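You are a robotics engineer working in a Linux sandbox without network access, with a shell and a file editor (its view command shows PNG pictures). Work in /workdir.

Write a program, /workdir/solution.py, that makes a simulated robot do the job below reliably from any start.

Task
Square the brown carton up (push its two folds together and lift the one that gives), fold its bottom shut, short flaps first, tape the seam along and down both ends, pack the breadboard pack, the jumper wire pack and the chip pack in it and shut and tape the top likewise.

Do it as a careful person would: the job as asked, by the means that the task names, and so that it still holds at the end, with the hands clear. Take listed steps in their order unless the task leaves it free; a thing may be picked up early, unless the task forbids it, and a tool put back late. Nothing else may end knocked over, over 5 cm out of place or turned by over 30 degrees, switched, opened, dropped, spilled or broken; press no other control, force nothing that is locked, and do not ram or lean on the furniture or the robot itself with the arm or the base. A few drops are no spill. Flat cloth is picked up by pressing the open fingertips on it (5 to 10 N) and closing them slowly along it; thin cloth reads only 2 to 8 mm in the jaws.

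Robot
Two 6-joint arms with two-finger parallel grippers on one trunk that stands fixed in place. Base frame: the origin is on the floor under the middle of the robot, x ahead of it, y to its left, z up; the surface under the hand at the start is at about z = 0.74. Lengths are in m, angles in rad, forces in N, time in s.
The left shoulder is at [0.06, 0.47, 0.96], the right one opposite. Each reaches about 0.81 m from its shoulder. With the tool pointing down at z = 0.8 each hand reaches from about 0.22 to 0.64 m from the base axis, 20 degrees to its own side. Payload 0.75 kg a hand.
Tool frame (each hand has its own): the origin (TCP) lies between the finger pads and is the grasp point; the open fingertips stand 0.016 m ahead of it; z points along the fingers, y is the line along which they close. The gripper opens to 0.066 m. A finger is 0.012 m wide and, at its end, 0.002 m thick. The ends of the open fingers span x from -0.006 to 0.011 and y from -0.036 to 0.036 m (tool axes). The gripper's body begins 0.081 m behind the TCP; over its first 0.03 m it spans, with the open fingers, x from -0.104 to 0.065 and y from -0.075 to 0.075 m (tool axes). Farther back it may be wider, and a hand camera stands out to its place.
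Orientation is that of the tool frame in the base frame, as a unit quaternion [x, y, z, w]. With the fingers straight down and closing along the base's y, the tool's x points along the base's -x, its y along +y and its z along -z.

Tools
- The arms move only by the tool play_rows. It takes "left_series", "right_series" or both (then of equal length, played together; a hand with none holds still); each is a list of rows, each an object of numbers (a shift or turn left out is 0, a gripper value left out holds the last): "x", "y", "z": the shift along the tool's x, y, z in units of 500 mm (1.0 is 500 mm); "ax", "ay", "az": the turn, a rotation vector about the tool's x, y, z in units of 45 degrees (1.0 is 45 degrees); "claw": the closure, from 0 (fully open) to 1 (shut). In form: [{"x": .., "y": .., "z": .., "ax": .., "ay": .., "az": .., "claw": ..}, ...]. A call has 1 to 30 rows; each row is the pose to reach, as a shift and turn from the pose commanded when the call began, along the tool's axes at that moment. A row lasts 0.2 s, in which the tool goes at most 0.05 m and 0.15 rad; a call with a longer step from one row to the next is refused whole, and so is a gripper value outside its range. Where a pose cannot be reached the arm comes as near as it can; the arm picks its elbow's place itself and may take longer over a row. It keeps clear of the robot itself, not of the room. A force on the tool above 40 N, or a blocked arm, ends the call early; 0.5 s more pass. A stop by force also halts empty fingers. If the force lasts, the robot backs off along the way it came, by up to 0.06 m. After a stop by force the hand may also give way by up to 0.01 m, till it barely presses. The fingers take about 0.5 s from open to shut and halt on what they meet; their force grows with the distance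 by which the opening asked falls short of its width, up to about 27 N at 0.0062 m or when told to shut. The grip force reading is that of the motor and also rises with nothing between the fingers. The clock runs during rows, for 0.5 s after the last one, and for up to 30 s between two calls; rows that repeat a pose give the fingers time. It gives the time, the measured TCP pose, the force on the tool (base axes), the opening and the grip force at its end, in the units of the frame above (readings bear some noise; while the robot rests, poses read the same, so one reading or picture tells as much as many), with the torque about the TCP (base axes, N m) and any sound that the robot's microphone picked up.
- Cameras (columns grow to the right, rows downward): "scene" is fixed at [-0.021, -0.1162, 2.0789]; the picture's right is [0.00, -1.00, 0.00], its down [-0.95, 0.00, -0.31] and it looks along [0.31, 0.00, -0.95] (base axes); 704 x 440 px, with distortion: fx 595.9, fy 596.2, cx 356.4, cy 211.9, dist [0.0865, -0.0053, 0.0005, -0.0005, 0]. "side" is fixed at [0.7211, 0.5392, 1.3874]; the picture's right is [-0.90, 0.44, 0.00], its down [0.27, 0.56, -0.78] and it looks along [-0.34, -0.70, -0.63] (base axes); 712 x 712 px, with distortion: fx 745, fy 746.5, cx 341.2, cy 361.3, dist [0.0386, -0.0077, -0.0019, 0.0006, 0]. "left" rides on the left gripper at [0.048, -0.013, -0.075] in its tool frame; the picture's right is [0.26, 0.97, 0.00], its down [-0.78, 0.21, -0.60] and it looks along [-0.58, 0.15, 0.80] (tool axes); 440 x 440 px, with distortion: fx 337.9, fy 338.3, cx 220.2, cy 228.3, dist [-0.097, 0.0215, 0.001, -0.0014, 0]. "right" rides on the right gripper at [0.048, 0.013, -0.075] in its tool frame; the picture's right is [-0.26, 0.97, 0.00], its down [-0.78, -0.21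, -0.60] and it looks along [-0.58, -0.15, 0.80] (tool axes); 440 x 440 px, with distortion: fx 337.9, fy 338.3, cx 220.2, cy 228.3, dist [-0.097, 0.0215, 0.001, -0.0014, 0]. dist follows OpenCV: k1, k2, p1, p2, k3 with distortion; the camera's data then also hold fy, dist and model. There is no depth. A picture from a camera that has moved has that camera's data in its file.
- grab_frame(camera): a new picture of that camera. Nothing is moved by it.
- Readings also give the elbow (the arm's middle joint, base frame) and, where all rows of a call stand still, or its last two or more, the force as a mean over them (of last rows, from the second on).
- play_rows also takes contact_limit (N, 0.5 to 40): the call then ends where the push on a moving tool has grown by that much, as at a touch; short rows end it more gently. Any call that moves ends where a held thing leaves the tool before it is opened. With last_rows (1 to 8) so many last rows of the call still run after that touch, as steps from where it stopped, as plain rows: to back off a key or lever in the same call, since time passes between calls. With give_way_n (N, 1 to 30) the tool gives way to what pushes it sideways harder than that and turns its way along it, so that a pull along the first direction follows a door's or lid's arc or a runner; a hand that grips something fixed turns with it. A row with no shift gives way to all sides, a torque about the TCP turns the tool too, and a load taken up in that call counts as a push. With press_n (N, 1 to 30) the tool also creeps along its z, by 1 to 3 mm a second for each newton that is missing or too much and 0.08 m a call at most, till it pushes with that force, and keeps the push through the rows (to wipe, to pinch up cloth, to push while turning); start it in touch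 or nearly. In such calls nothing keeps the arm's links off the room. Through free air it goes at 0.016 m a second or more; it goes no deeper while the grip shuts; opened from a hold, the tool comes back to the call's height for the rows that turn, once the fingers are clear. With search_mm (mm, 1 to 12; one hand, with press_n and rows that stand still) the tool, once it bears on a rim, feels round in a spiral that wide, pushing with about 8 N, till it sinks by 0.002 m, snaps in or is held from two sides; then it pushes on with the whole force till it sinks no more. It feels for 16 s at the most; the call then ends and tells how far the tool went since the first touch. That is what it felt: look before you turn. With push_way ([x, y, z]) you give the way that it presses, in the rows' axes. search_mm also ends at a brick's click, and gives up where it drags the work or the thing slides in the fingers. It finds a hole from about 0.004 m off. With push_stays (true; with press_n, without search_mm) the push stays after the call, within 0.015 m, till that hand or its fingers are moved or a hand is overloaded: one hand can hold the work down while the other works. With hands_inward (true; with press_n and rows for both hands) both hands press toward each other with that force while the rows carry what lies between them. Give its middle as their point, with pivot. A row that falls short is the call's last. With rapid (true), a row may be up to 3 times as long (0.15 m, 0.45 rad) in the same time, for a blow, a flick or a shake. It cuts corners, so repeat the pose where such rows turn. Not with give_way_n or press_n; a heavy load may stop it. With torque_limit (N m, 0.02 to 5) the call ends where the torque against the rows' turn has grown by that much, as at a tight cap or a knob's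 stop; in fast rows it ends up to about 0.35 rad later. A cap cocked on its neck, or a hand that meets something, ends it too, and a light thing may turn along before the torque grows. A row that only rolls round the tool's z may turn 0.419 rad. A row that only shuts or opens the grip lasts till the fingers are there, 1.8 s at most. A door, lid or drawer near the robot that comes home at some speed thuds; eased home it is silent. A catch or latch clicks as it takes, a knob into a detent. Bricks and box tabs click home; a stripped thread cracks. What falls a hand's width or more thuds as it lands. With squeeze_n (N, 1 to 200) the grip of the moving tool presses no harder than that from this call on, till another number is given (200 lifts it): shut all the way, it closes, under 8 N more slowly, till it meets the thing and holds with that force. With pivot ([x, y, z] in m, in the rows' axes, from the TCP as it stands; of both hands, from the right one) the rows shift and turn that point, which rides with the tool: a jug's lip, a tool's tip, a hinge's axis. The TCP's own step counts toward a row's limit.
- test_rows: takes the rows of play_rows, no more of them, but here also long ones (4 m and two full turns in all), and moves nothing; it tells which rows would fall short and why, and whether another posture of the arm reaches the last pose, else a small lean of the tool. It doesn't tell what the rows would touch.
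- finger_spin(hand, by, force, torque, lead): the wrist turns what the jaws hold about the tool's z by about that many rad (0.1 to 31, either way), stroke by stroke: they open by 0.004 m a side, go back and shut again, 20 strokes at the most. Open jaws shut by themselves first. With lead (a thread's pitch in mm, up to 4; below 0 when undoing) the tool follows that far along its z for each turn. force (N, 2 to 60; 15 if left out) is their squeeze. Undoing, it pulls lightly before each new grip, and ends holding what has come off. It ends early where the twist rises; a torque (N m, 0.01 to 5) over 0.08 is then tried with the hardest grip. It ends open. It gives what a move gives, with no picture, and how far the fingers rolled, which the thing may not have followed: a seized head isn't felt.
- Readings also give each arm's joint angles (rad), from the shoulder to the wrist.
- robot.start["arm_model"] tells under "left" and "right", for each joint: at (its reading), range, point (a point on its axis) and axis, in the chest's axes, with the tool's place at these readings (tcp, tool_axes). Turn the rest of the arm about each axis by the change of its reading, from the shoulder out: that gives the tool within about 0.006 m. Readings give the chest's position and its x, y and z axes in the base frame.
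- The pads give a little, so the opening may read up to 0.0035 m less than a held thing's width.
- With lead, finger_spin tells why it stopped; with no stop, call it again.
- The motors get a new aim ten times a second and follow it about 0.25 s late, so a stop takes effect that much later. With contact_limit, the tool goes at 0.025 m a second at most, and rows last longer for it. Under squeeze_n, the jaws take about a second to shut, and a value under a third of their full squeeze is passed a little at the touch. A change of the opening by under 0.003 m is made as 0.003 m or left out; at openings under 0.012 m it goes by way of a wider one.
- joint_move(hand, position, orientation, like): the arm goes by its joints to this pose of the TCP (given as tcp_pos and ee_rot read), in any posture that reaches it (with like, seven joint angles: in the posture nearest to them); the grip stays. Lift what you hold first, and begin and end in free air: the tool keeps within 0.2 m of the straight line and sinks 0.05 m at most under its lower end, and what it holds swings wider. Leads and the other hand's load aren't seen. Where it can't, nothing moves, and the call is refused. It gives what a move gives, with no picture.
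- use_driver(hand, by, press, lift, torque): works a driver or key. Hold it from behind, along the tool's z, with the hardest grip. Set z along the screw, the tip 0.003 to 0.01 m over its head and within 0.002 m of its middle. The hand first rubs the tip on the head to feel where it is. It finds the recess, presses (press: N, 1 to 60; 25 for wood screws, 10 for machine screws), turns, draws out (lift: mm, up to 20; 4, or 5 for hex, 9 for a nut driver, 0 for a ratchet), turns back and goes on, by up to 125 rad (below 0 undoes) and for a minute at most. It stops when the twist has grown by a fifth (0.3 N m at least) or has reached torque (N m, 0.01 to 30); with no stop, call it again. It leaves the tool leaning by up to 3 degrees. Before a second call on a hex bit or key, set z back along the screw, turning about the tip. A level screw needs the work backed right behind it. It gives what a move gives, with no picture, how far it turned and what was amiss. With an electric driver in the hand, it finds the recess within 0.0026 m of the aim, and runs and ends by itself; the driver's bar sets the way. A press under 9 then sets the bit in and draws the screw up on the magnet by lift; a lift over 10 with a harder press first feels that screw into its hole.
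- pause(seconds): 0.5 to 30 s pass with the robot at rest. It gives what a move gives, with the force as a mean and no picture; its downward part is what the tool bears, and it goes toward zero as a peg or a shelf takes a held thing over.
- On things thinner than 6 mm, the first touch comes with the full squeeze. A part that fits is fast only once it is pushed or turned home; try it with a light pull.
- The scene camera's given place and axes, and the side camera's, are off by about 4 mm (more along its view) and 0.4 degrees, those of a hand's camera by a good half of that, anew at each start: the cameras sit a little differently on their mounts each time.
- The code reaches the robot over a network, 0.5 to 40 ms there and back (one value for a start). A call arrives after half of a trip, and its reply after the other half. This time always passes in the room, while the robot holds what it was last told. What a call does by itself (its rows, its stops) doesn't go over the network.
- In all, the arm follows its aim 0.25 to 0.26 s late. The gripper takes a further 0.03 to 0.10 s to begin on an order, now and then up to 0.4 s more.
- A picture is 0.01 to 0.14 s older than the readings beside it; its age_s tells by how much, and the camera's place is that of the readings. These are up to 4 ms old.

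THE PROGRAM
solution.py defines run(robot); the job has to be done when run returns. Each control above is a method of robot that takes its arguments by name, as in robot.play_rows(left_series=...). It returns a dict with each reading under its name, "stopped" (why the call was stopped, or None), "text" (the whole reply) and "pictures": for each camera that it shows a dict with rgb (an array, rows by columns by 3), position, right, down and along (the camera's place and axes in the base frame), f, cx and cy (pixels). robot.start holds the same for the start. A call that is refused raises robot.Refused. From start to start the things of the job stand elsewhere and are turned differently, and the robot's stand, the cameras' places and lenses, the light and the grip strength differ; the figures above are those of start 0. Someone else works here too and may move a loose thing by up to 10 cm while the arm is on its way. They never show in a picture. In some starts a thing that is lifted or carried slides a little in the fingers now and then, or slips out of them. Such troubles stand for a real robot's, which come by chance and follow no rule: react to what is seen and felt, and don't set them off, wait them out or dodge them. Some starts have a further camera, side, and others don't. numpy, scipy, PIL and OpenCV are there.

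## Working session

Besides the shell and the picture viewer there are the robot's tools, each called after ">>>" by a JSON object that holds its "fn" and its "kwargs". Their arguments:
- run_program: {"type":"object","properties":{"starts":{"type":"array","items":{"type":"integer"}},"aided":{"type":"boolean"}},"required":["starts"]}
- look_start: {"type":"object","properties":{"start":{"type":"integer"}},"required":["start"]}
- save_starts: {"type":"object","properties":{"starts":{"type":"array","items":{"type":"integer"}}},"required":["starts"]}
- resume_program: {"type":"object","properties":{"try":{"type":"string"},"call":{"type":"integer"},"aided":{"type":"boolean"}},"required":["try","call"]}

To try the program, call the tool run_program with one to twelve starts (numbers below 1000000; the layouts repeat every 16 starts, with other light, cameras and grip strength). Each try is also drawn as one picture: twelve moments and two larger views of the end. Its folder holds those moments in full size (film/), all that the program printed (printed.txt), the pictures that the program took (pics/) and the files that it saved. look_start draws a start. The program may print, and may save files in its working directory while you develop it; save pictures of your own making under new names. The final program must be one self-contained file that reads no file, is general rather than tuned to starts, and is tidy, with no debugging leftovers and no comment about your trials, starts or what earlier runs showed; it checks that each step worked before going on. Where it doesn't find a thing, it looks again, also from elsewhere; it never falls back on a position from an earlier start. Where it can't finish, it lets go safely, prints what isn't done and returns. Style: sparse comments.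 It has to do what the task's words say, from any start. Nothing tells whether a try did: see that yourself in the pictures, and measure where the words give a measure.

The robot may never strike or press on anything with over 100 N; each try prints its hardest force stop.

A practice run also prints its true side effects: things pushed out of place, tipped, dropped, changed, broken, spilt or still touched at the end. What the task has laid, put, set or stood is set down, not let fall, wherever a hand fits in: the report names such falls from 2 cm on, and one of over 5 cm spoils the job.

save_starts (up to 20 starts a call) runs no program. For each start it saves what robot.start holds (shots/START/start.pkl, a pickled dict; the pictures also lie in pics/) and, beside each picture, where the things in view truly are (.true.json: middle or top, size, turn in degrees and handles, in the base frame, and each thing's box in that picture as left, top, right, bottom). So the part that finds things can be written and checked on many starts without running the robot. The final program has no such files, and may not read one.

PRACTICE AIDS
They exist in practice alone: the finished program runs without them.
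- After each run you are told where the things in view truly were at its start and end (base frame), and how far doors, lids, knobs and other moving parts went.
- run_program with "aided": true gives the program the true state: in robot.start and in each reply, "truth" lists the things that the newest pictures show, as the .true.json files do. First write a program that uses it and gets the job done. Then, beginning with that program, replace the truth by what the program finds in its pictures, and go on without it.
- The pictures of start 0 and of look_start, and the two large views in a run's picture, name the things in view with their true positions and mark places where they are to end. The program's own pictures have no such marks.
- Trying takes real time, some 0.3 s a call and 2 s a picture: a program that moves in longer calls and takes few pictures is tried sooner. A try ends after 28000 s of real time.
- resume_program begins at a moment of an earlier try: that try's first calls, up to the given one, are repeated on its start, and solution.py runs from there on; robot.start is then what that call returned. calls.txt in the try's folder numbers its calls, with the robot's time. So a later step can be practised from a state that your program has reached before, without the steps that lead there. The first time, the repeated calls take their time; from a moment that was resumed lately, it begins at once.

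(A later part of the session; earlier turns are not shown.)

```bash
cd /workdir && cat p/a_geo.py p/b_arms.py
```

```text
import copy
import math
from itertools import product

import cv2
import numpy as np
from scipy import ndimage
from scipy.spatial import KDTree
from scipy.spatial.transform import Rotation as Rot

HANDS = ("left", "right")
SIDE = {"left": 1.0, "right": -1.0}
TABLE, BENCH, PLATFORM = 0.74, 0.8, 0.83
DOWN = np.diag([-1.0, 1.0, -1.0])


def V(*a):
    return np.array(a, float)


X, Y, UP = V(1, 0, 0), V(0, 1, 0), V(0, 0, 1)


def unit(v):
    return np.asarray(v, float) / np.linalg.norm(v)


def rv(v):
    return Rot.from_rotvec(v).as_matrix()


def rlog(R):
    return Rot.from_matrix(R).as_rotvec()


def turn(axis, a):
    c, s = math.cos(a), math.sin(a)
    if axis == 0:
        return np.array([[1, 0, 0], [0, c, -s], [0, s, c]])
    if axis == 1:
        return np.array([[c, 0, s], [0, 1, 0], [-s, 0, c]])
    return np.array([[c, -s, 0], [s, c, 0], [0, 0, 1]])


def Rx(deg):
    return turn(0, math.radians(deg))


def Ry(deg):
    return turn(1, math.radians(deg))


def Rz(deg):
    return turn(2, math.radians(deg))


def cos(deg):
    return math.cos(math.radians(deg))


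def sin(deg):
    return math.sin(math.radians(deg))


def tan(deg):
    return math.tan(math.radians(deg))


def frame(z, y):
    z = unit(z)
    y = unit(y - z * np.dot(y, z))
    return np.column_stack([np.cross(y, z), y, z])


def leaning(h, tilt):
    """The hand points down and leans out to its own side."""
    return Rx(-SIDE[h] * tilt) @ DOWN


# Arm kinematics

SHOULDER = {"left": V(0.06, 0.47, 0.96), "right": V(0.06, -0.47, 0.96)}
UPPER, BENT, FORE, HAND, REACH = math.hypot(0.3, 0.06), math.atan2(0.06, 0.3), 0.3, 0.2, 0.599
LIMITS = np.array([[-3.05, 3.05], [-1.81, 1.22], [0.04, 3.1], [-3.05, 3.05], [-1.83, 2.19], [-3.05, 3.05]])
TOOL0 = np.array([[0, 0, 1.0], [0, 1, 0], [-1, 0, 0]])


def joints_of(reply, h):
    q, s = reply[h + "_joint angles"], -SIDE[h]
    return V(s * q[0], q[1], q[3], s * q[4], q[5], s * q[6])


def chain(h, q):
    """The joints' axes, points on them, and the tool's pose."""
    R1 = turn(2, q[0])
    elbow = SHOULDER[h] + R1 @ turn(1, q[1]) @ V(0.06, 0, 0.3)
    R3 = R1 @ turn(1, q[1] + q[2] - math.pi / 2)
    wrist = elbow + R3[:, 0] * FORE
    R4 = R3 @ turn(0, q[3])
    R = R4 @ turn(1, q[4]) @ turn(0, q[5]) @ TOOL0
    axes = np.array([UP, R1[:, 1], R1[:, 1], R3[:, 0], R4[:, 1], R[:, 2]])
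    points = np.array([SHOULDER[h], SHOULDER[h], elbow, wrist, wrist, wrist])
    return axes, points, wrist + R[:, 2] * HAND, R


def fk(h, q):
    return chain(h, q)[2:]


def postures(h, p, R):
    w = p - R[:, 2] * HAND - SHOULDER[h]
    r, d = math.hypot(w[0], w[1]), np.linalg.norm(w)
    if not 0.1 < d < UPPER + FORE - 1e-4:
        return []
    q1 = math.atan2(w[1], w[0])
    q2 = math.atan2(r, w[2]) - math.acos((UPPER ** 2 + d * d - FORE ** 2) / (2 * UPPER * d)) - BENT
    q3 = math.acos((d * d - UPPER ** 2 - FORE ** 2) / (2 * UPPER * FORE)) + BENT
    M = (turn(2, q1) @ turn(1, q2 + q3 - math.pi / 2)).T @ R @ TOOL0.T
    return [V(q1, q2, q3, math.atan2(s * M[1, 0], -s * M[2, 0]), s * math.acos(np.clip(M[0, 0], -1, 1)),
              math.atan2(s * M[0, 1], s * M[0, 2])) for s in (1, -1)]


def ik(h, p, R, near):
    return min(postures(h, p, R), key=lambda q: np.abs(q - near).sum(), default=None)


def posture(h, p, R, bend=1):
    """The joint angles for a pose, with the wrist bent to the given side."""
    return next((q for q in postures(h, p, R) if q[4] * bend > 0), None)


def margin(q):
    return -9.0 if q is None else float(min((q - LIMITS[:, 0]).min(), (LIMITS[:, 1] - q).min()))


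# Moving the arms

SAG = V(0, -0.0135, -0.0095, 0, 0, 0)
RUB = 0.85 * V(0.0027, 0.0115, 0.0095, 0.0035, 0.0035, 0.003)
STIFF = V(70, 225, 225, 70, 130, 9)


class Trouble(Exception):
    pass


def capped(v, most):
    return v * min(1.0, most / max(np.linalg.norm(v), 1e-9))


class Arm:
    """What one arm is to do: its point `tip` (tool axes) belongs at `at`, turned as `R`, and pushes with `press`.
    `lead` and `twist` are small corrections learnt from the readings."""

    def __init__(self, side, reply):
        self.side = side
        self.offsets, self.base, self.tip = np.zeros(6), np.zeros(3), np.zeros(3)
        self.read(reply)
        self.restart(self.q)

    def restart(self, q):
        self.goal, self.drift = q, np.zeros(6)
        self.cmd, self.aim = fk(self.side, q - self.offsets), self.fk(q)
        self.at, self.R = self.aim[0] + self.aim[1] @ self.tip, self.aim[1]
        self.lead, self.twist, self.press, self.pressed = np.zeros((4, 3))
        self.yields = False

    def read(self, reply):
        h = self.side
        told = joints_of(reply, h)
        self.q = told + self.offsets
        self.tcp, self.axes = self.fk(self.q)
        self.tcp = self.tcp + reply[h + "_tcp_pos"] - fk(h, told)[0]
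        self.push = -V(*reply[h + "_contact_force"])
        self.width = reply[h + "_width"]

    def fk(self, q):
        p, R = fk(self.side, q)
        return p + self.base, R

    def posture(self, p, R, bend=1):
        return posture(self.side, p - self.base, R, bend)

    def margin(self, q):
        return -9.0 if q is None else min(margin(q), margin(q - self.offsets))

    @property
    def pos(self):
        return self.tcp + self.axes @ self.tip

    def use(self, tip):
        self.at = self.at + self.R @ (tip - self.tip)
        self.lead = self.lead + (rv(self.twist) - np.eye(3)) @ self.R @ (tip - self.tip)
        self.tip = tip

    def pose(self):
        """The TCP's pose; where the arm is too short, the hand leans toward the shoulder."""
        at, R = self.at + self.lead, rv(self.twist) @ self.R
        for _ in range(50):
            hand = R @ (self.tip + UP * HAND)
            back = SHOULDER[self.side] + self.base - at + hand
            if np.linalg.norm(back) < REACH:
                break
            R = rv(unit(np.cross(back, hand)) * 0.005) @ R
        return at - R @ self.tip, R

    def order(self, p, R, press):
        """The command that brings the soft joints to this pose against sag, friction and the push."""
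        q = ik(self.side, p - self.base, R, self.goal)
        if self.margin(q) < 0.03 or np.abs(q - self.goal).max() > 0.9:
            raise Trouble(f"the {self.side} arm cannot reach {np.round(p, 3)}")
        self.drift = np.clip(self.drift + (q - self.goal) / 0.002, -1, 1)
        self.goal, self.aim, self.pressed = q, (p, R), press
        axes, points = chain(self.side, q)[:2]
        bend = np.cross(axes, p - self.base + R @ self.tip - points) @ press / STIFF
        return fk(self.side, q - self.offsets + SAG + RUB * self.drift + bend)

    def trim(self, by_force=True, gain=0.7, most=0.007):
        """Correct by the last reading: by the place, and along the push by the force."""
        miss, along = self.at - self.pos, np.zeros(3)
        if self.yields:
            way = unit(self.press)
            lack = ((self.pressed - self.push) @ way) * (0.0017 - 0.0011 * way[2] ** 2) * by_force
            along = way * np.clip(self.lead @ way + gain * np.clip(lack, -0.012, 0.012), -0.03, 0.03)
            self.lead, miss = self.lead - way * (self.lead @ way), miss - way * (miss @ way)
        self.lead = along + capped(self.lead + gain * miss, most)
        self.twist = capped(self.twist + gain * rlog(self.R @ self.axes.T), 0.04)

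    def rebase(self):
        """Take the place reached as the aim, with the command unchanged."""
        self.lead, self.at = self.lead + self.at - self.pos, self.pos

    def relax(self):
        self.at = self.pos
        self.lead, self.twist, self.press = np.zeros((3, 3))


class Arms:
    def __init__(self, robot):
        self.robot = robot
        self.arm = {h: Arm(h, robot.start) for h in HANDS}
        self.left, self.right = self.arm["left"], self.arm["right"]
        self.heard = ""

    def take(self, reply):
        self.reply = reply
        self.heard += reply.get("heard") or ""
        for a in self.arm.values():
            a.read(reply)

    def play(self, paths, **options):
        """paths: hand -> one (position, axes, claw) for each row."""
        n = max(map(len, paths.values()))
        trial = {h: copy.copy(self.arm[h]) for h in paths}
        orders = {h: [] for h in paths}
        for k in range(n):
            legs, parts = {}, 1
            for h, a in trial.items():
                p, R, claw = paths[h][min(k, len(paths[h]) - 1)]
                (p0, R0), a.cmd = a.cmd, a.order(p, R, a.pressed + (a.press - a.pressed) / min(n - k, max(3 - k, 1)))
                legs[h] = (p0, R0, a.cmd[0] - p0, rlog(R0.T @ a.cmd[1]), claw)
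                parts = max(parts, math.ceil(np.linalg.norm(legs[h][2]) / 0.048), math.ceil(np.linalg.norm(legs[h][3]) / 0.145))
            for h, (p0, R0, shift, spin, claw) in legs.items():
                orders[h] += [(p0 + shift * s, R0 @ rv(spin * s), claw) for s in np.arange(1, parts + 1) / parts]
        n = max(map(len, orders.values()))
        for i in range(0, n, 30):
            series = {}
            for h, path in orders.items():
                a = self.arm[h]
                p0, R0 = a.cmd
                rows = series[h + "_series"] = []
                for p, R, claw in path[i:i + 30]:
                    step = np.r_[R0.T @ (p - p0) / 0.5, rlog(R0.T @ R) / (math.pi / 4)]
                    rows.append(dict(zip(("x", "y", "z", "ax", "ay", "az"), map(float, step))))
                    if claw is not None:
                        rows[-1]["claw"] = float(claw)
                a.cmd, a.goal, a.aim, a.drift, a.pressed = (p, R), trial[h].goal, trial[h].aim, trial[h].drift, trial[h].pressed
            self.take(self.robot.play_rows(**series, **options))
            if self.reply["stopped"]:
                for h in paths:
                    self.arm[h].restart(self.arm[h].q)
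                raise Trouble(f"a move was stopped: {self.reply['stopped']}")
        for h in paths:
            a = self.arm[h]
            if np.abs(a.q - a.goal).max() > 1:
                a.restart(a.q)
                raise Trouble(f"the {h} arm did not follow")

    def go(self, ways, step=0.035, hold=0, **options):
        """ways: hand -> waypoint or list of them, each (place, axes, claw); None keeps. Hands go in step."""
        ways = {h: w if isinstance(w, list) else [w] for h, w in ways.items()}
        paths = {h: [] for h in ways}
        last = {h: self.arm[h].aim for h in ways}
        for k in range(max(map(len, ways.values()))):
            legs, n = {}, 1
            for h, way in ways.items():
                a = self.arm[h]
                at, R, claw = (*way[min(k, len(way) - 1)], None, None, None)[:3]
                a.at, a.R = a.at if at is None else at, a.R if R is None else R
                (p0, R0), (p1, R1) = last[h], a.pose()
                legs[h] = (p0 + R0 @ a.tip, p1 + R1 @ a.tip, R0, rlog(R0.T @ R1), claw)
                far = max(np.linalg.norm(p1 - p0), np.linalg.norm(legs[h][1] - legs[h][0]))
                n = max(n, math.ceil(far / step), math.ceil(np.linalg.norm(legs[h][3]) / min(0.11, 6 * step)))
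                last[h] = (p1, R1)
            for h, (t0, t1, R0, spin, claw) in legs.items():
                for s in np.arange(1, n + 1) / n:
                    R = R0 @ rv(spin * s)
                    paths[h].append((t0 + (t1 - t0) * s - R @ self.arm[h].tip, R, claw))
        self.play({h: path + path[-1:] * hold for h, path in paths.items()}, **options)

    def steer(self, ways, push={}, brace={}, step=0.02, by_force=True, **options):
        """Like go, after a correction by the last reading. push: hand -> force that it is to keep up,
        brace: hand -> force that it is to bear in its place."""
        for h in ways:
            a = self.arm[h]
            a.press, a.yields = push.get(h, brace.get(h, np.zeros(3))), h in push
            a.trim(by_force)
        self.go(ways, step, **options)

    def settle(self, hands=HANDS, within=0.0015, push={}, tries=4):
        for _ in range(tries):
            off = []
            for h in hands:
                a = self.arm[h]
                miss = a.at - a.pos
                if h in push:
                    way = unit(push[h])
                    miss += way * ((np.linalg.norm(push[h]) - a.push @ way) * 0.0008 - miss @ way)
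                off.append(np.linalg.norm(miss))
            if max(off) < within:
                return
            self.steer({h: () for h in hands}, push)

    def feel(self, hands, way=-UP, force=5.0, far=0.04, step=0.003):
        """Creep on till each hand bears on something; gives the places, None for no touch."""
        rest = {h: self.arm[h].push @ way for h in hands}
        found = {}
        for _ in range(math.ceil(far / step)):
            self.go({h: (self.arm[h].at + way * step,) for h in hands if h not in found})
            found.update({h: self.arm[h].pos for h in hands if h not in found and self.arm[h].push @ way > rest[h] + force})
            if len(found) == len(hands):
                break
        return {h: found.get(h) for h in hands}

    def swing(self, goals, hold=0, bend=1):
        """Go by the joints through free air. goals: hand -> (place, axes, claw)."""
        spans, n = {}, 1
        for h, goal in goals.items():
            a = self.arm[h]
            a.relax()
            a.at, a.R, claw = (*goal, None)[:3]
            q1 = a.posture(*a.pose(), bend)
            if a.margin(q1) < 0.03:
                raise Trouble(f"the {h} arm cannot reach {np.round(a.at, 3)}")
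            q0 = a.goal
            spans[h] = (q0, q1, claw)
            poses = [fk(h, q0 + (q1 - q0) * s) for s in np.linspace(0, 1, 21)]
            for (p0, R0), (p1, R1) in zip(poses, poses[1:]):
                n = max(n, math.ceil(20 * np.linalg.norm(p1 - p0) / 0.04), math.ceil(20 * np.linalg.norm(rlog(R0.T @ R1)) / 0.12))
        paths = {h: [] for h in goals}
        for h, (q0, q1, claw) in spans.items():
            lowest = min(fk(h, q0)[0][2], fk(h, q1)[0][2])
            for k in range(1, n + hold + 1):
                q = q0 + (q1 - q0) * min(k / n, 1)
                p, R = fk(h, q)
                raised = ik(h, V(*p[:2], max(p[2], lowest)), R, q)
                paths[h].append((*self.arm[h].fk(q if raised is None else np.r_[raised[:3], q[3:]]), claw))
        self.play(paths)

    def travel(self, h, q):
        """A joint move, which also sets the commanded pose anew."""
        a, s = self.arm[h], -SIDE[h]
        told = q - a.offsets
        p, R = fk(h, told)
        like = V(s * told[0], told[1], 0, told[2], s * told[3], told[4], s * told[5])
        self.take(self.robot.joint_move(hand=h, position=p.tolist(), orientation=Rot.from_matrix(R).as_quat().tolist(),
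                                        like=like.tolist()))
        a.restart(q)
```

```bash
cd /workdir && cat p/m_job.py p/n_flaps.py
```

```text
# Squaring the carton up and turning it

ENDS = LONG / 2 + BOARD
FLAT_AT = V(0.34, -0.045, TABLE)
TURN_AT, LOAD_AT, FOLD_AT = V(0.37, -0.08), V(0.33, 0.03, 0), V(0.355, -0.1, 35)
RIM = {"bottom": 0.912, "top": 0.8425}


class Box:
    """The standing carton: the middle c of its upper rim, u along the seam and v across it.
    Flap angles go far, right, near, left."""

    def __init__(self, end, x, y, yaw, shear=90, *flaps):
        self.end, self.c, self.yaw, self.shear, self.flaps = end, V(x, y, RIM[end]), yaw, shear, flaps or (0,) * 4
        self.W = Rz(yaw)
        self.v, self.u = self.W[:, 0], self.W[:, 1]

    def at(self, u, v, z):
        return self.c + self.W @ V(v, u, z)

    def toward(self, other, part):
        x, y, _ = self.c + (other.c - self.c) * part
        return Box(self.end, x, y, self.yaw + (other.yaw - self.yaw) * part)

    def model(self):
        lower = (90 * (self.end == "top"),) * 4
        return {"card": carton(self.c - UP * HIGH / 2, self.W @ Ry(-90), self.shear, lower, self.flaps)}


class Turning(Packing):
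    @staticmethod
    def spot_tube(view, near):
        """The lying carton's place, turn and shear, if its front wall is still about where it was."""
        fits = [fitted([view], lying, (*near, shear), (0.008, 0.008, 4, 15)) for shear in (2, 20, 40, 60, 82)]
        values, agree = max(fits, key=lambda fit: fit[1])
        note(None, "tube", *[fit[1] for fit in fits])
        return values if agree > 100 else None

    @staticmethod
    def spot_box(view, end, yaw, flaps):
        for points in blobs(view.plan("card", RIM[end]) | view.plan("roll", RIM[end]), 3)[:1]:
            middle, _, angle = rectangle(points)
            values, agree = fitted([view], lambda *x: Box(end, *x).model(), (*middle, yaw + wrapped(angle - yaw, 90), 90, *flaps),
                                   (0.02, 0.02, 5, 5, 15, 15, 15, 15), 0.03)
            note(None, "spot", agree)
            if agree > 100:
                return Box(end, *values)

    def find_box(self, end, yaw=0, flaps=(0, 0, 0, 0)):
        box = self.search("standing carton", lambda view: self.spot_box(view, end, yaw, flaps))
        note(self, "box", box)
        return box

    def place_flat(self):
        """Draw the flat carton to where both hands can work on it."""
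        for _ in range(5):
            x, y, yaw = self.search("flat carton", self.spot_flat)
            note(self, "flat", x, y, yaw)
            if np.abs((V(x, y, yaw) - (*FLAT_AT[:2], 0)) / (0.012, 0.012, 3)).max() < 1:
                return V(x, y, TABLE), Rz(yaw)
            grips = {"left": V(0, 0.06, 0.0085), "right": V(0, -0.16, 0.012)}
            self.drag({h: (V(x, y, TABLE) + Rz(yaw) @ grip, FLAT_AT + grip) for h, grip in grips.items()})
        raise Trouble("the flat carton does not slide")

    def pinch_folds(self, O, W):
        L, R = self.left, self.right
        ey = W[:, 1]
        L.use(V(0, -0.002, 0.012))
        R.use(V(0, -0.033, 0.012))
        self.swing({"left": (O + 0.118 * ey + 0.07 * UP, W @ leaning("left", 34), 1),
                    "right": (O - 0.258 * ey + 0.07 * UP, W @ leaning("right", 33), 0)})
        self.steer({h: (a.at - 0.053 * UP,) for h, a in self.arm.items()})
        self.steer({h: () for h in HANDS})
        floor = self.feel(HANDS)
        self.floor = {h: floor[h][2] for h in HANDS}
        for h, rise in (("left", 0.0025), ("right", 0.008)):
            a = self.arm[h]
            a.at = V(*a.at[:2], floor[h][2] + rise)
        self.go({h: () for h in HANDS})
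        for _ in range(2):
            self.steer({h: () for h in HANDS})
        for _ in range(5):
            self.steer({"left": (L.at - ey * 0.0038,), "right": (R.at + ey * 0.0034,)})
        for _ in range(15):
            if R.push @ ey > 7:
                break
            force = ey * max(R.push @ ey + 2.5, 1)
            self.steer({"left": (), "right": (R.at + ey * 0.001,)}, {"right": force}, {"left": -force})

    def pop(self, W):
        """Push the folds together and lift the right one till the carton gives."""
        L, R = self.left, self.right
        ey = W[:, 1]
        span, force = np.linalg.norm(R.pos - L.pos), 12.5
        L.at = V(*L.pos[:2], L.at[2])
        for _ in range(25):
            way = unit(L.at - R.pos)
            high = R.at[2] > self.floor["right"] + 0.069
            force += high
            rise = 0.007 * np.cross(W[:, 0], way) * (R.push @ way > 9 and not high)
            self.steer({"left": (), "right": (R.at + rise,)}, {"right": way * force}, {"left": -ey * max(R.push @ ey, 0)})
            if span - np.linalg.norm(R.pos - L.pos) > 0.008 or force > 19:
                break
        tell(self, "pop", hands=HANDS)
        R.relax()

    def square(self, O, W):
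        L, R = self.left, self.right
        ey = W[:, 1]
        self.pinch_folds(O, W)
        hinge = V(*R.pos[:2], self.floor["right"] + 0.005) + ey * SHORT
        arc = lambda angle: hinge + SHORT * (UP * sin(angle) - ey * cos(angle))
        self.pop(W)
        for angle in (40, 50, 60, 70, 80, 88, 94):
            self.steer({"left": (), "right": (arc(angle), W @ leaning("right", min(33, 60 - 0.55 * angle)))},
                       brace={"right": unit(L.at - arc(angle)) * 5, "left": -ey * 4}, step=0.008)
        down = {"right": -UP * 12}
        R.rebase()
        self.steer({"right": (None, W @ leaning("right", -1))}, down, step=0.008, by_force=False)
        R.use(V(0, 0.033, 0.014))
        self.steer({"right": (None, W @ leaning("right", -9))}, down, step=0.008, by_force=False)
        L.relax()
        self.go({"left": (L.at + ey * 0.02 + UP * 0.01,)}, 0.01)
        self.go({"left": [(L.at + ey * 0.05 + UP * 0.05,), (L.at + ey * 0.12 + UP * 0.2,)]})
        top = R.at
        hinge = hinge + top - arc(94)
        for angle in (104, 114, 124, 133):
            self.steer({"right": (arc(angle),)}, {"right": -UP * min(12, 40 - angle / 4)}, step=0.008, by_force=False)
        R.relax()
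        self.go({"right": [(arc(angle) + UP * (133 - angle) / 2500,) for angle in range(123, 82, -10)]}, 0.012)
        self.go({"right": (R.at + UP * 0.08,)})
        self.rest()
        tell(self, "square", "side")

    def clasp_pose(self, h, W, roll, tilt):
        inward = -SIDE[h] * Y
        z = inward * cos(tilt) - UP * sin(tilt)
        return W @ Ry(roll) @ frame(z, np.cross(z, -(UP * cos(tilt) + inward * sin(tilt))))

    def clasp(self, c, W, roll, tilt):
        """Take the carton between the fingertips of both hands, by its end walls."""
        u = W[:, 1]
        for a in self.arm.values():
            a.use(V(0, 0, 0.014))
        self.swing({h: (c + SIDE[h] * u * (ENDS + 0.06) + UP * 0.12, self.clasp_pose(h, W, roll, tilt), 0.25) for h in HANDS})
        self.steer({h: (c + SIDE[h] * u * (ENDS + 0.03),) for h in HANDS}, step=0.03)
        self.steer({h: (c + SIDE[h] * u * (ENDS + 0.012),) for h in HANDS})
        self.steer({h: (c + SIDE[h] * u * ENDS,) for h in HANDS}, step=0.006)
        for force in (3, 5, 7, 7):
            self.carry([(c, W, roll, tilt)], 0.006, force)

    def carry(self, way, step=0.02, force=7.0):
        L, R = self.left, self.right
        u = unit(L.at - R.at)
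        drift = (L.at - L.pos + R.at - R.pos) @ u / 2
        lack = np.clip(((R.pressed - L.pressed) - (R.push - L.push)) @ u / 2 * 0.0018, -0.008, 0.008)
        for h, a in self.arm.items():
            along = a.lead @ u
            a.lead, a.yields = a.lead - u * along, False
            a.at, keep = a.at + u * ((a.pos - a.at) @ u), a.at
            a.trim()
            a.at = keep
            a.lead = a.lead + u * np.clip(along + 0.7 * (drift - SIDE[h] * lack), -0.025, 0.025)
            a.lead = rv(np.cross(u, way[-1][1][:, 1])) @ a.lead
            a.press = -SIDE[h] * way[-1][1][:, 1] * force
        self.go({h: [(c + SIDE[h] * W[:, 1] * ENDS, self.clasp_pose(h, W, roll, tilt)) for c, W, roll, tilt in way] for h in HANDS}, step)

    def unclasp(self):
        u = unit(self.left.at - self.right.at)
        for a in self.arm.values():
            a.relax()
        self.go({h: (a.at + SIDE[h] * u * 0.012,) for h, a in self.arm.items()}, 0.004)
        self.go({h: [(a.at + SIDE[h] * u * 0.025,), (a.at + SIDE[h] * u * 0.03 + UP * 0.12, rv(np.cross(UP, u) * -0.4 * SIDE[h]) @ a.R)] for h, a in self.arm.items()})
        self.rest()

    def stand(self, x, y, yaw, shear):
        """Take up the lying tube and stand it on its top flaps."""
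        W, level, aside = Rz(yaw), np.eye(3), 0.028
        grip = V(x, y, TABLE + BOARD) + W @ V(-aside, -(SHORT / 2 + aside) / tan(shear), SHORT / 2 + aside)
        high, down = V(*TURN_AT, 0.935), V(*TURN_AT, RIM["bottom"] - HIGH / 2 + aside)
        self.clasp(grip, W, 90, 0)
        self.carry([(grip + UP * 0.03, W, 90, 0)])
        self.carry([(high, level, 90, 0)])
        for roll in range(105, 181, 15):
            self.carry([(high, level, roll, (90 - roll) / 7.5)], 0.012)
        self.carry([(down + UP * 0.01, level, 180, -12)], 0.01)
        self.carry([(down - UP * 0.002, level, 180, -12)], 0.005)
        self.unclasp()

    def slide(self, box, goal):
        """Shift and turn the standing carton on the table."""
        self.clasp(box.at(0, 0, -0.035), box.W, 0, 58)
        for step in (box.toward(goal, part) for part in (0.25, 0.5, 0.75, 1)):
            self.carry([(step.at(0, 0, -0.034), step.W, 0, 58)], 0.012)
        self.unclasp()

    def flip(self, box):
        """Turn the carton over onto its taped bottom."""
        level, below = np.eye(3), 0.034
        grip, high = box.at(0, 0, -below), V(*TURN_AT, 0.915)
        down = V(*TURN_AT, RIM["top"] - HIGH + below)
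        self.clasp(grip, box.W, 195, -15)
        self.carry([(grip + UP * 0.02, box.W, 195, -15)])
        self.carry([(high, level, 195, -15)])
        for roll in range(180, 14, -15):
            self.carry([(high, level, roll, (105 - roll) / 6)], 0.012)
        self.carry([(V(*TURN_AT, 0.84), level, 15, 18)], 0.012)
        self.carry([(down + UP * 0.01, level, 15, 24)], 0.01)
        self.carry([(down - UP * 0.002, level, 15, 25)], 0.005)
        self.unclasp()


# Folding the flaps

class Folding(Turning):
    def fold_short(self, box):
        """Crease both short flaps far in, so that they stay down."""
        at = lambda h, r, angle: box.at(SIDE[h] * (LONG / 2 - r * sin(angle)), 0, r * cos(angle) - 0.005)
        for a in self.arm.values():
            a.use(V(0, 0, 0.012))
        self.swing({h: (at(h, 0.06, -35) + UP * 0.08, box.W @ leaning(h, 25), 1) for h in HANDS})
        self.steer({h: (at(h, 0.06, -25),) for h in HANDS})
        self.steer({h: (at(h, 0.055, -10),) for h in HANDS})
        for angle in range(10, 141, 20):
            k = np.clip((angle - 50) / 70, 0, 1)
            self.steer({h: (at(h, 0.052 - 0.017 * k, angle - 4), box.W @ leaning(h, 25 - 5 * k)) for h in HANDS}, step=0.01)
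        self.go({h: (a.at + UP * 0.12 + SIDE[h] * box.u * 0.02, box.W @ leaning(h, 25)) for h, a in self.arm.items()})
        self.rest()

    @staticmethod
    def flap_grip(h, box, angle, back=0.0, out=0.0):
        """The right hand's pose at the right end of the far long flap, or the left's at the left end of the near one."""
        u, v = -SIDE[h] * box.u, -SIDE[h] * box.v
        along, normal = UP * cos(angle) - v * sin(angle), v * cos(angle) + UP * sin(angle)
        tilt = 75 if h == "left" else 60
        R = frame(u * sin(tilt) - along * cos(tilt), -SIDE[h] * normal)
        return box.c + v * (SHORT + BOARD) / 2 - u * 0.077 + along * 0.051 + normal * out - R[:, 2] * back, R

    def pinch_flap(self, h, box, angle):
        self.arm[h].use(np.zeros(3))
        self.swing({h: (*self.flap_grip(h, box, angle, 0.07), 0)}, bend=-SIDE[h])
        self.steer({h: self.flap_grip(h, box, angle)})
        self.steer({h: (None, None, 1)}, hold=4)
        note(self, "pinch", h, self.arm[h].width * 1000)

    def draw(self, found, box):
        """The right hand takes the far long flap and draws the carton to `box`."""
        self.pinch_flap("right", found, found.flaps[0])
        way = [found.toward(box, part) for part in (0.25, 0.5, 0.75, 1)]
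        self.go({"right": [(p + UP * 0.002, R) for p, R in (self.flap_grip("right", step, 0) for step in way)]}, 0.01)
        self.steer({"right": self.flap_grip("right", box, 0)})

    def fold_long(self, found, goal):
        """The right hand folds the far long flap while the left keeps the short flaps down.
        It draws the carton to `goal`, where the left folds the near one and is left holding both."""
        L, box = self.left, Box(found.end, *FOLD_AT)
        u, W = box.u, box.W
        self.draw(found, box)
        L.use(V(0, -0.0345, 0.015))
        self.swing({"left": (box.at(0.073, 0, 0.13), W @ leaning("left", 32), 0)})
        self.steer({"left": [(box.at(0.003, 0, 0.076),), (box.at(-0.047, 0.015, 0.061),)], "right": ()})
        self.steer({"left": [(box.at(-0.047, 0.015, -0.003), W @ leaning("left", 25)), (box.at(-0.047, -0.004, -0.005),)]}, step=0.008)
        for angle in (20, 40):
            self.steer({"right": self.flap_grip("right", box, angle)}, step=0.012)
        self.go({"left": [(L.at + UP * 0.06 + u * 0.01, W @ leaning("left", 32)), (L.at + UP * 0.13 + u * 0.1,)]}, 0.015)
        self.steer({"right": [self.flap_grip("right", box, angle) for angle in (54, 70)]}, step=0.012)
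        box = goal
        self.steer({"right": self.flap_grip("right", box, 70)}, step=0.01)
        self.steer({"right": ()})
        self.pinch_flap("left", box, found.flaps[2])
        for angle in (25, 50, 72):
            self.steer({"left": self.flap_grip("left", box, angle)}, step=0.012)
        self.go({"left": self.flap_grip("left", box, 42)}, 0.02)
        self.go({"left": (None, None, 0.5)}, hold=3)
        self.go({"left": self.flap_grip("left", box, 42, 0.08)}, 0.02)
        tell(self, "free")
        near = lambda angle: box.at(0.04, 0.037 * sin(angle) - SHORT / 2 - BOARD * cos(angle), 0.001 + 0.037 * cos(angle) + BOARD * sin(angle))
        L.use(V(0.011, -0.0335, 0.016))
        self.swing({"left": (near(34) + UP * 0.06, box.W @ leaning("left", 42) @ Rz(90), 0)})
        self.steer({"left": (near(34) + UP * 0.01,)})
        for angle in (50, 72):
            self.steer({"left": (near(angle),)}, brace={"left": -UP * (angle - 40) / 3}, step=0.008)
        self.go({"right": (*self.flap_grip("right", box, 70, 0, 0.004), 0.7)}, hold=3)
        self.go({"right": self.flap_grip("right", box, 70, 0.08, 0.006)}, 0.015)
        self.steer({"left": (near(90),)}, {"left": -UP * 16}, step=0.008, by_force=False)
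        self.settle(["left"], 0.003, {"left": -UP * 22})
        tell(self, "long", "side", hands=["left"])
        self.rest(["right"])
```

```bash
cd /workdir && cat p/o_tape.py p/q_job.py p/z_dev.py
```

```text
# Taping

GUN_GRIP, GUN_TOOL = V(-0.0843, -0.027, 0.026), Ry(-38) @ DOWN
ROLLER, ROLLER_RADIUS = GUN_TOOL.T @ (V(0.104, -0.0597, 0.029) - GUN_GRIP), 0.0125
GUN_WEIGHT, GUN_HIGH = UP * 4.5, (V(0.38, -0.42, 1.06), Rz(20) @ GUN_TOOL)
WALL = ENDS + ROLLER_RADIUS


class Taping(Folding):
    def take_gun(self):
        R = self.right
        for _ in range(4):
            pose = self.search("tape gun", self.spot_gun, ["right"])
            self.peer("right", self.vantages("right", V(*pose[:2], TABLE) - Rz(pose[2])[:, 0] * 0.04, (0.3, 0.26))[0])
            pose, agree = fitted([self.look("right")], gun, pose, (0.005, 0.005, 3))
            note(self, "agree", agree)
            if agree < 60:
                self.rest(["right"])
                continue
            self.gun_place = V(*pose[:2], TABLE) + Rz(pose[2]) @ GUN_GRIP, Rz(pose[2]) @ GUN_TOOL
            self.swing({"right": GUN_HIGH})
            self.swing({"right": (*self.over_gun(0.045), 0)}, bend=-1)
            again, agree = fitted([self.look(), self.look("right")], gun, pose, (0.01, 0.01, 3))
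            note(self, "gun", pose, again, agree)
            if agree > 30 and np.linalg.norm(again[:2] - pose[:2]) < 0.006:
                self.steer({"right": self.over_gun(0.012)})
                self.steer({"right": self.over_gun(0)}, step=0.006)
                self.settle(["right"], 0.001)
                self.go({"right": (None, None, 1)}, hold=5)
                if self.holds_gun():
                    self.steer({"right": self.over_gun(0.045)}, brace={"right": GUN_WEIGHT})
                    self.swing({"right": GUN_HIGH})
                    R.use(ROLLER)
                    return
                self.go({"right": (None, None, 0)}, hold=3)
            self.go({"right": self.over_gun(0.045)})
            self.rest(["right"])
        raise Trouble("the tape gun could not be taken")

    def over_gun(self, height):
        """The hand pitches up as far as needed to keep the wrist from going straight."""
        p, R = self.gun_place
        for pitch in np.arange(0, 1 + 400 * height):
            if self.right.posture(p + UP * height, R @ Ry(-pitch))[4] > 0.35:
                break
        return p + UP * height, R @ Ry(-pitch)

    def holds_gun(self):
        return 0.018 < self.right.width < 0.03

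    def return_gun(self):
        self.right.use(np.zeros(3))
        self.swing({"right": GUN_HIGH})
        self.swing({"right": self.over_gun(0.045)}, bend=-1)
        self.steer({"right": self.over_gun(0.015)}, brace={"right": GUN_WEIGHT})
        self.steer({"right": self.over_gun(0.001)}, brace={"right": GUN_WEIGHT}, step=0.008)
        self.go({"right": (None, None, 0)}, hold=3)
        self.go({"right": self.over_gun(0.045)})
        self.rest(["right"])

    @staticmethod
    def roller_pose(box, u, z, lean):
        """The gun upright over the seam, leaning back by `lean`; z counts from the shut flaps."""
        return box.at(u, 0, z + 0.002), box.W @ np.column_stack([-UP, -Y, -X]) @ Rz(lean) @ GUN_TOOL

    def tape_place(self, end):
        """Where the carton has to stand for the right arm to get at both end walls."""

        def room(box):
            poses = [self.roller_pose(box, -WALL, -0.037, 13), self.roller_pose(box, WALL, -0.04, 70)]
            qs = [self.right.posture(at - R @ ROLLER, R) for at, R in poses]
            return min(-9 if q is None else min(self.right.margin(q), q[2] - 0.4, q[4] - 0.1, 0.2) for q in qs)

        return max((Box(end, 0.34, y, yaw) for y in (-0.12, -0.13, -0.14, -0.15, -0.16) for yaw in range(30, 41)), key=room)

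    def roll(self, box, u, z, lean, ahead=0.0, down=0.0, step=0.008):
        """Move the roller, pressing with these forces; gives how often the tape was heard to take."""
        before = self.heard.count("rip")
        self.steer({"right": self.roller_pose(box, u, z, lean)}, brace={"right": GUN_WEIGHT + box.u * ahead - UP * down}, step=step)
        gtell(self, box, u, z, lean)
        return self.heard.count("rip") - before

    def stick(self, box, side, z, lean):
        """Press the roller against an end wall till the tape takes; gives the u that it took."""
        for depth in np.arange(0, 0.016, 0.003):
            if self.roll(box, side * (WALL - depth), z, lean, -side * 4):
                break
        return side * (WALL - depth)

    def hold_aside(self, box):
        """The left hand leaves the seam and holds the carton by the far flap."""
        L = self.left
        L.relax()
        self.go({"left": [(L.at + UP * 0.012,), (L.at + UP * 0.03 + box.u * 0.06,)]}, 0.012)
        L.use(V(0.011, 0, 0.016))
        spot = box.at(0.05, 0.05, 0.005)
        self.swing({"left": (spot + UP * 0.03, box.W @ Rz(-65) @ leaning("left", 45) @ Rz(90), 1)})
        self.steer({"left": (spot + UP * 0.006,)})
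        self.steer({"left": (spot,)}, {"left": -UP * 16}, by_force=False)

    def tape(self, box):
        """One strip: up the right end, along the seam and down the left end."""
        L, R = self.left, self.right
        view = self.look()
        values, agree = fitted([view], lambda *x: Box(box.end, *x, 90, 90, 90, 90, 90).model(), (*box.c[:2], box.yaw), (0.006, 0.006, 2), 0.015)
        box = Box(box.end, *values)
        note(self, "agree", agree); note(self, "box", box)
        self.take_gun()
        self.swing({"right": self.roller_pose(box, -WALL - 0.045, 0.05, 30)})
        self.roll(box, -WALL - 0.03, -0.04, 20, step=0.02)
        self.roll(box, -WALL - 0.008, -0.037, 14)
        u = self.stick(box, -1, -0.037, 13)
        self.roll(box, u, -0.01, 14, 4)
        self.roll(box, -WALL - 0.002, 0.022, 18, 0, -2)
        self.roll(box, 0.008 - ENDS, 0.022, 18, 0, -1)
        self.roll(box, 0.008 - ENDS, ROLLER_RADIUS, 16, 1, 6)
        self.roll(box, -0.045, ROLLER_RADIUS, 14, 1, 7)
        self.hold_aside(box)
        self.roll(box, 0.03, ROLLER_RADIUS, 16, 1, 7)
        self.roll(box, ENDS - 0.006, ROLLER_RADIUS, 24, 1, 7)
        self.roll(box, WALL - 0.004, 0.016, 50)
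        self.roll(box, WALL + 0.004, -0.004, 70)
        self.roll(box, WALL + 0.004, -0.011, 70)
        u = self.stick(box, 1, -0.011, 70)
        self.roll(box, u, -0.039, 70, -4)
        self.roll(box, WALL + 0.025, -0.039, 62)
        self.roll(box, WALL + 0.03, 0.07, 15, step=0.03)
        L.relax()
        self.go({"left": [(L.at + UP * 0.015,), (L.at + UP * 0.05 + box.u * 0.05 + box.v * 0.05,)]}, 0.015)
        self.return_gun()
        self.rest()


# The job

class Job(Taping):
    def load(self, found):
        """The right hand holds the far flap aside while the left stacks the packs in the middle,
        where the short flaps pass them when they fold."""
        L, box = self.left, Box("top", *LOAD_AT)
        self.draw(found, box)
        for angle in (-20, -40, -58):
            self.steer({"right": self.flap_grip("right", box, angle)}, step=0.012)
        tell(self, "open", "side", hands=["right"])
        floor = TABLE + 2 * BOARD
        for name in PACKS:
            pack = self.packs[name]
            way = self.pick(pack, lambda pack: (wrapped(pack.yaw) - pack.yaw, -11, 0.016, 0.013))
            p, R = self.grasp(Pack(name, V(*box.at(0, 0.009, 0)[:2], floor + pack.size[2] / 2), box.yaw, pack.size), 0, *way[1:])
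            self.go({"left": (V(*L.at[:2], 0.96),)})
            self.swing({"left": (V(*p[:2], 0.96), R)})
            self.put(pack, p, R)
            tell(self, name[:4], "side", hands=["left"])
            self.go({"left": (V(*p[:2], 0.96),)}, 0.02)
            floor += pack.size[2]
        self.rest(["left"])
        self.steer({"right": [self.flap_grip("right", box, angle) for angle in (-35, -10, 15)]}, step=0.012)
        self.go({"right": self.flap_grip("right", box, 0)})
        self.go({"right": (None, None, 0)}, hold=3)
        self.go({"right": self.flap_grip("right", box, 0, 0.08)})
        self.rest()
import pickle as _pk, base64 as _b64, zlib as _z
np.set_printoptions(precision=4, suppress=True, linewidth=150)
LOG = []; MARKS = {}
def ff(v, k=1): return ','.join(f'{x*k:.0f}' for x in v)
class Done(Exception): pass
class Spy:
    def __init__(s, robot, n=0): s.r = robot; s.start = robot.start; s.Refused = robot.Refused; s.n = n; s.truth = robot.start.get('truth', []); s.job = None; s.last = robot.start
    def __getattr__(s, name):
        def call(**kw):
            r = getattr(s.r, name)(**kw); s.n += 1
            if 'truth' in r: s.truth = r['truth']
            if name == 'grab_frame': LOG.append(('pic', s.n, kw['camera'], {k: v for k, v in s.last.items() if k not in ('pictures', 'text')}, r['pictures'][kw['camera']], r.get('truth')))
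            elif name != 'test_rows':
                s.last = r
                LOG.append(('move', {h: s.job.arm[h].cmd for h in HANDS}, {k: v for k, v in r.items() if k != 'pictures'}, s.n, {h: (a.at, a.R, a.tip) for h, a in s.job.arm.items()}))
                if r.get('heard'): print(r['heard'].replace('rip', '~').replace(', ', ''), end='')
                if r['stopped']: print(f'STOP@{s.n}', r['stopped'][:70])
                for l in r.get('text', '').split('\n'):
                    if l and not l.startswith(('time_s', 'left_', 'right_', 'left joints', 'right joints', 'heard:', 'chest', 'stops so', 'stopped')): print(f'NOTE@{s.n}', l[:140])
            return r
        return call
def truth(J, cam=None):
    if cam: J.robot.grab_frame(camera=cam if cam != 'side' or 'side' in J.robot.start['pictures'] else 'scene')
    return {t['name'].replace('brown carton ', ''): t for t in J.robot.truth}
def tell(J, tag='', cam=None, hands=(), gun=False):
    T = truth(J, cam); s = f'<{tag}@{J.robot.n}> '
    for n, t in sorted(T.items()):
        k = ''.join(w[0] for w in n.split())
        if 'now' in t and (k == 'lw' or (k[-1] == 'f' and abs(t['now']) > 1.9) or (k == 'rw' and 'left wall' not in T)): s += f"{k}={t['now']:.0f} "
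    for n in ('brown carton', 'red tape gun')[:1 + gun]:
        if n in T: s += f"| {ff(T[n]['centre'], 1000)} y{T[n].get('yaw'):.0f} t{T[n].get('tilt')} "
    for h in hands: a = J.arm[h]; s += f'| {h[0].upper()} {ff(a.pos, 1000)} e {ff(a.pos - a.at, 1000)} P {ff(a.push)} '
    print(s); return T
def gtell(J, box, u, z, lean):
    T = truth(J); g = T.get('red tape gun'); R = J.right; s = f'<{u*1e3:.0f},{z*1e3:.0f},{lean}@{J.robot.n}>'; b = T.get('brown carton')
    if g and g['centre'][2] > 0.78:
        from scipy.optimize import least_squares
        c = V(*g['centre']); hd = V(*g['handles'][0]) - c; R0 = R.axes @ GUN_TOOL.T; y = math.radians(g['yaw'])
        def res(x):
            G = rv(x) @ R0
            return np.r_[(G @ V(-0.0935, -0.0175, 0) - hd) / 0.0005, (math.degrees(math.acos(np.clip(G[2, 2], -1, 1))) - g['tilt']) / 0.4, (G[1, 0] * math.cos(y) - G[0, 0] * math.sin(y)) / 0.01, x / 0.2]
        G = rv(least_squares(res, np.zeros(3)).x) @ R0
        s += ' ro ' + ff(box.W.T @ (c + G @ V(0.141, -0.05, 0) - box.at(0, 0, 0.002)), 1e3) + ' sl ' + ff(np.degrees(rlog(R0.T @ G)))
    s += f' e {ff(box.W.T @ (R.pos - R.at), 1e3)} P {ff(box.W.T @ R.push)}'
    if b and truebox(T) is not None: t = truebox(T); s += f' | {ff(box.W.T @ (t[:3] - box.c), 1e3)} {t[3]:.0f}'
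    print(s)
def truebox(T):
    t = T.get('brown carton')
    if not t or t['centre'][2] < 0.77: return None
    yaw = wrapped(t['yaw'] + 90); up = t['centre'][2] < 0.83
    sh = T.get('left wall', T.get('right wall', {'now': 88}))['now']
    return np.r_[V(*t['centre']) + Rz(yaw) @ V(0.072 * (-1 if up else 1), -0.07 * cos(sh), 0) + UP * HIGH / 2, yaw]
def note(J, tag, *a):
    if J is None: return print(tag, *[ff(x, 1e3) if isinstance(x, np.ndarray) else x for x in a])
    T = truth(J); t = T.get('brown carton'); s = f'<{tag}@{J.robot.n}>'
    if tag == 'cal': print(s, f'{a[2]:.2f}', t and ff((a[1][:3] - (*t['centre'][:2], t['yaw'] + 90)) * V(1e3, 1e3, 10)), 'L', ff(np.degrees(a[1][3:9])), 'R', ff(np.degrees(a[1][18:24])))
    elif tag == 'pick':
        t = T.get(a[0].name); L = J.left
        print(s, a[0].name[:4], ff(a[0].middle, 1e3), int(a[0].yaw), a[1], f'w{L.width*1e3:.0f}', t and (ff(L.axes.T @ (V(*t['centre']) - L.tcp), 1e3), t['tilt']))
    elif tag == 'box':
        b = a[0]; tb = truebox(T); print(s, ff(b.c, 1e3), f'y{b.yaw:.0f} s{b.shear:.0f}', ff(b.flaps), '| true', tb is not None and ff(tb * (1e3, 1e3, 1e3, 1)), end=' '); tell(J)
    elif tag == 'gun': t = T.get('red tape gun'); print(s, ff(a[0] * (1e3, 1e3, 1)), ff(a[1] * (1e3, 1e3, 1)), a[2], t and ff(np.r_[V(*t['centre'][:2]) + (Rz(t['yaw']) @ V(.0373, .0095, 0))[:2], t['yaw']] * (1e3, 1e3, 1)))
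    elif tag == 'flat': print(s, ff(V(*a) * (1e3, 1e3, 1)), t and ff(V(*t['centre'][:2], t['yaw'] + 90) * (1e3, 1e3, 1)))
    else: print(s, *[ff(x, 1e3) if isinstance(x, np.ndarray) else f'{x:.3g}' if isinstance(x, float) else x for x in a])
import io as _io
class _P(_pk.Pickler):
    def persistent_id(s, o): return o.__name__ if isinstance(o, type) and globals().get(o.__name__) is o and o.__module__ == Done.__module__ else None
class _U(_pk.Unpickler):
    def persistent_load(s, n): return globals()[n]
def mark(J, name):
    f = _io.BytesIO(); _P(f).dump({k: v for k, v in J.__dict__.items() if k not in ('robot',)} | {'reply': {k: v for k, v in getattr(J, 'reply', {}).items() if k != 'pictures'}})
    MARKS[name] = (J.robot.n, f.getvalue())
def devrun(robot, stages):
    spy = Spy(robot, RESUME[1] if RESUME else 0)
    if RESUME:
        J = Job.__new__(Job); J.__dict__.update(_U(_io.BytesIO(_z.decompress(_b64.b64decode(RESUME[2])))).load()); J.robot = spy
        names = [s[0] for s in stages]; stages = stages[names.index(RESUME[0]):]
    else: J = Job(spy)
    spy.job = J
    try:
        for name, f in stages:
            mark(J, name); f(J)
        mark(J, 'end')
    except Done: print('gave up')
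    except Exception as e:
        import traceback; print('EXC', repr(e)[:200], [(f.name, f.lineno) for f in traceback.extract_tb(e.__traceback__)[1:]], 'call', spy.n)
    finally:
        _pk.dump(LOG, open('log.pkl', 'wb')); _pk.dump(MARKS, open('marks.pkl', 'wb'))
```

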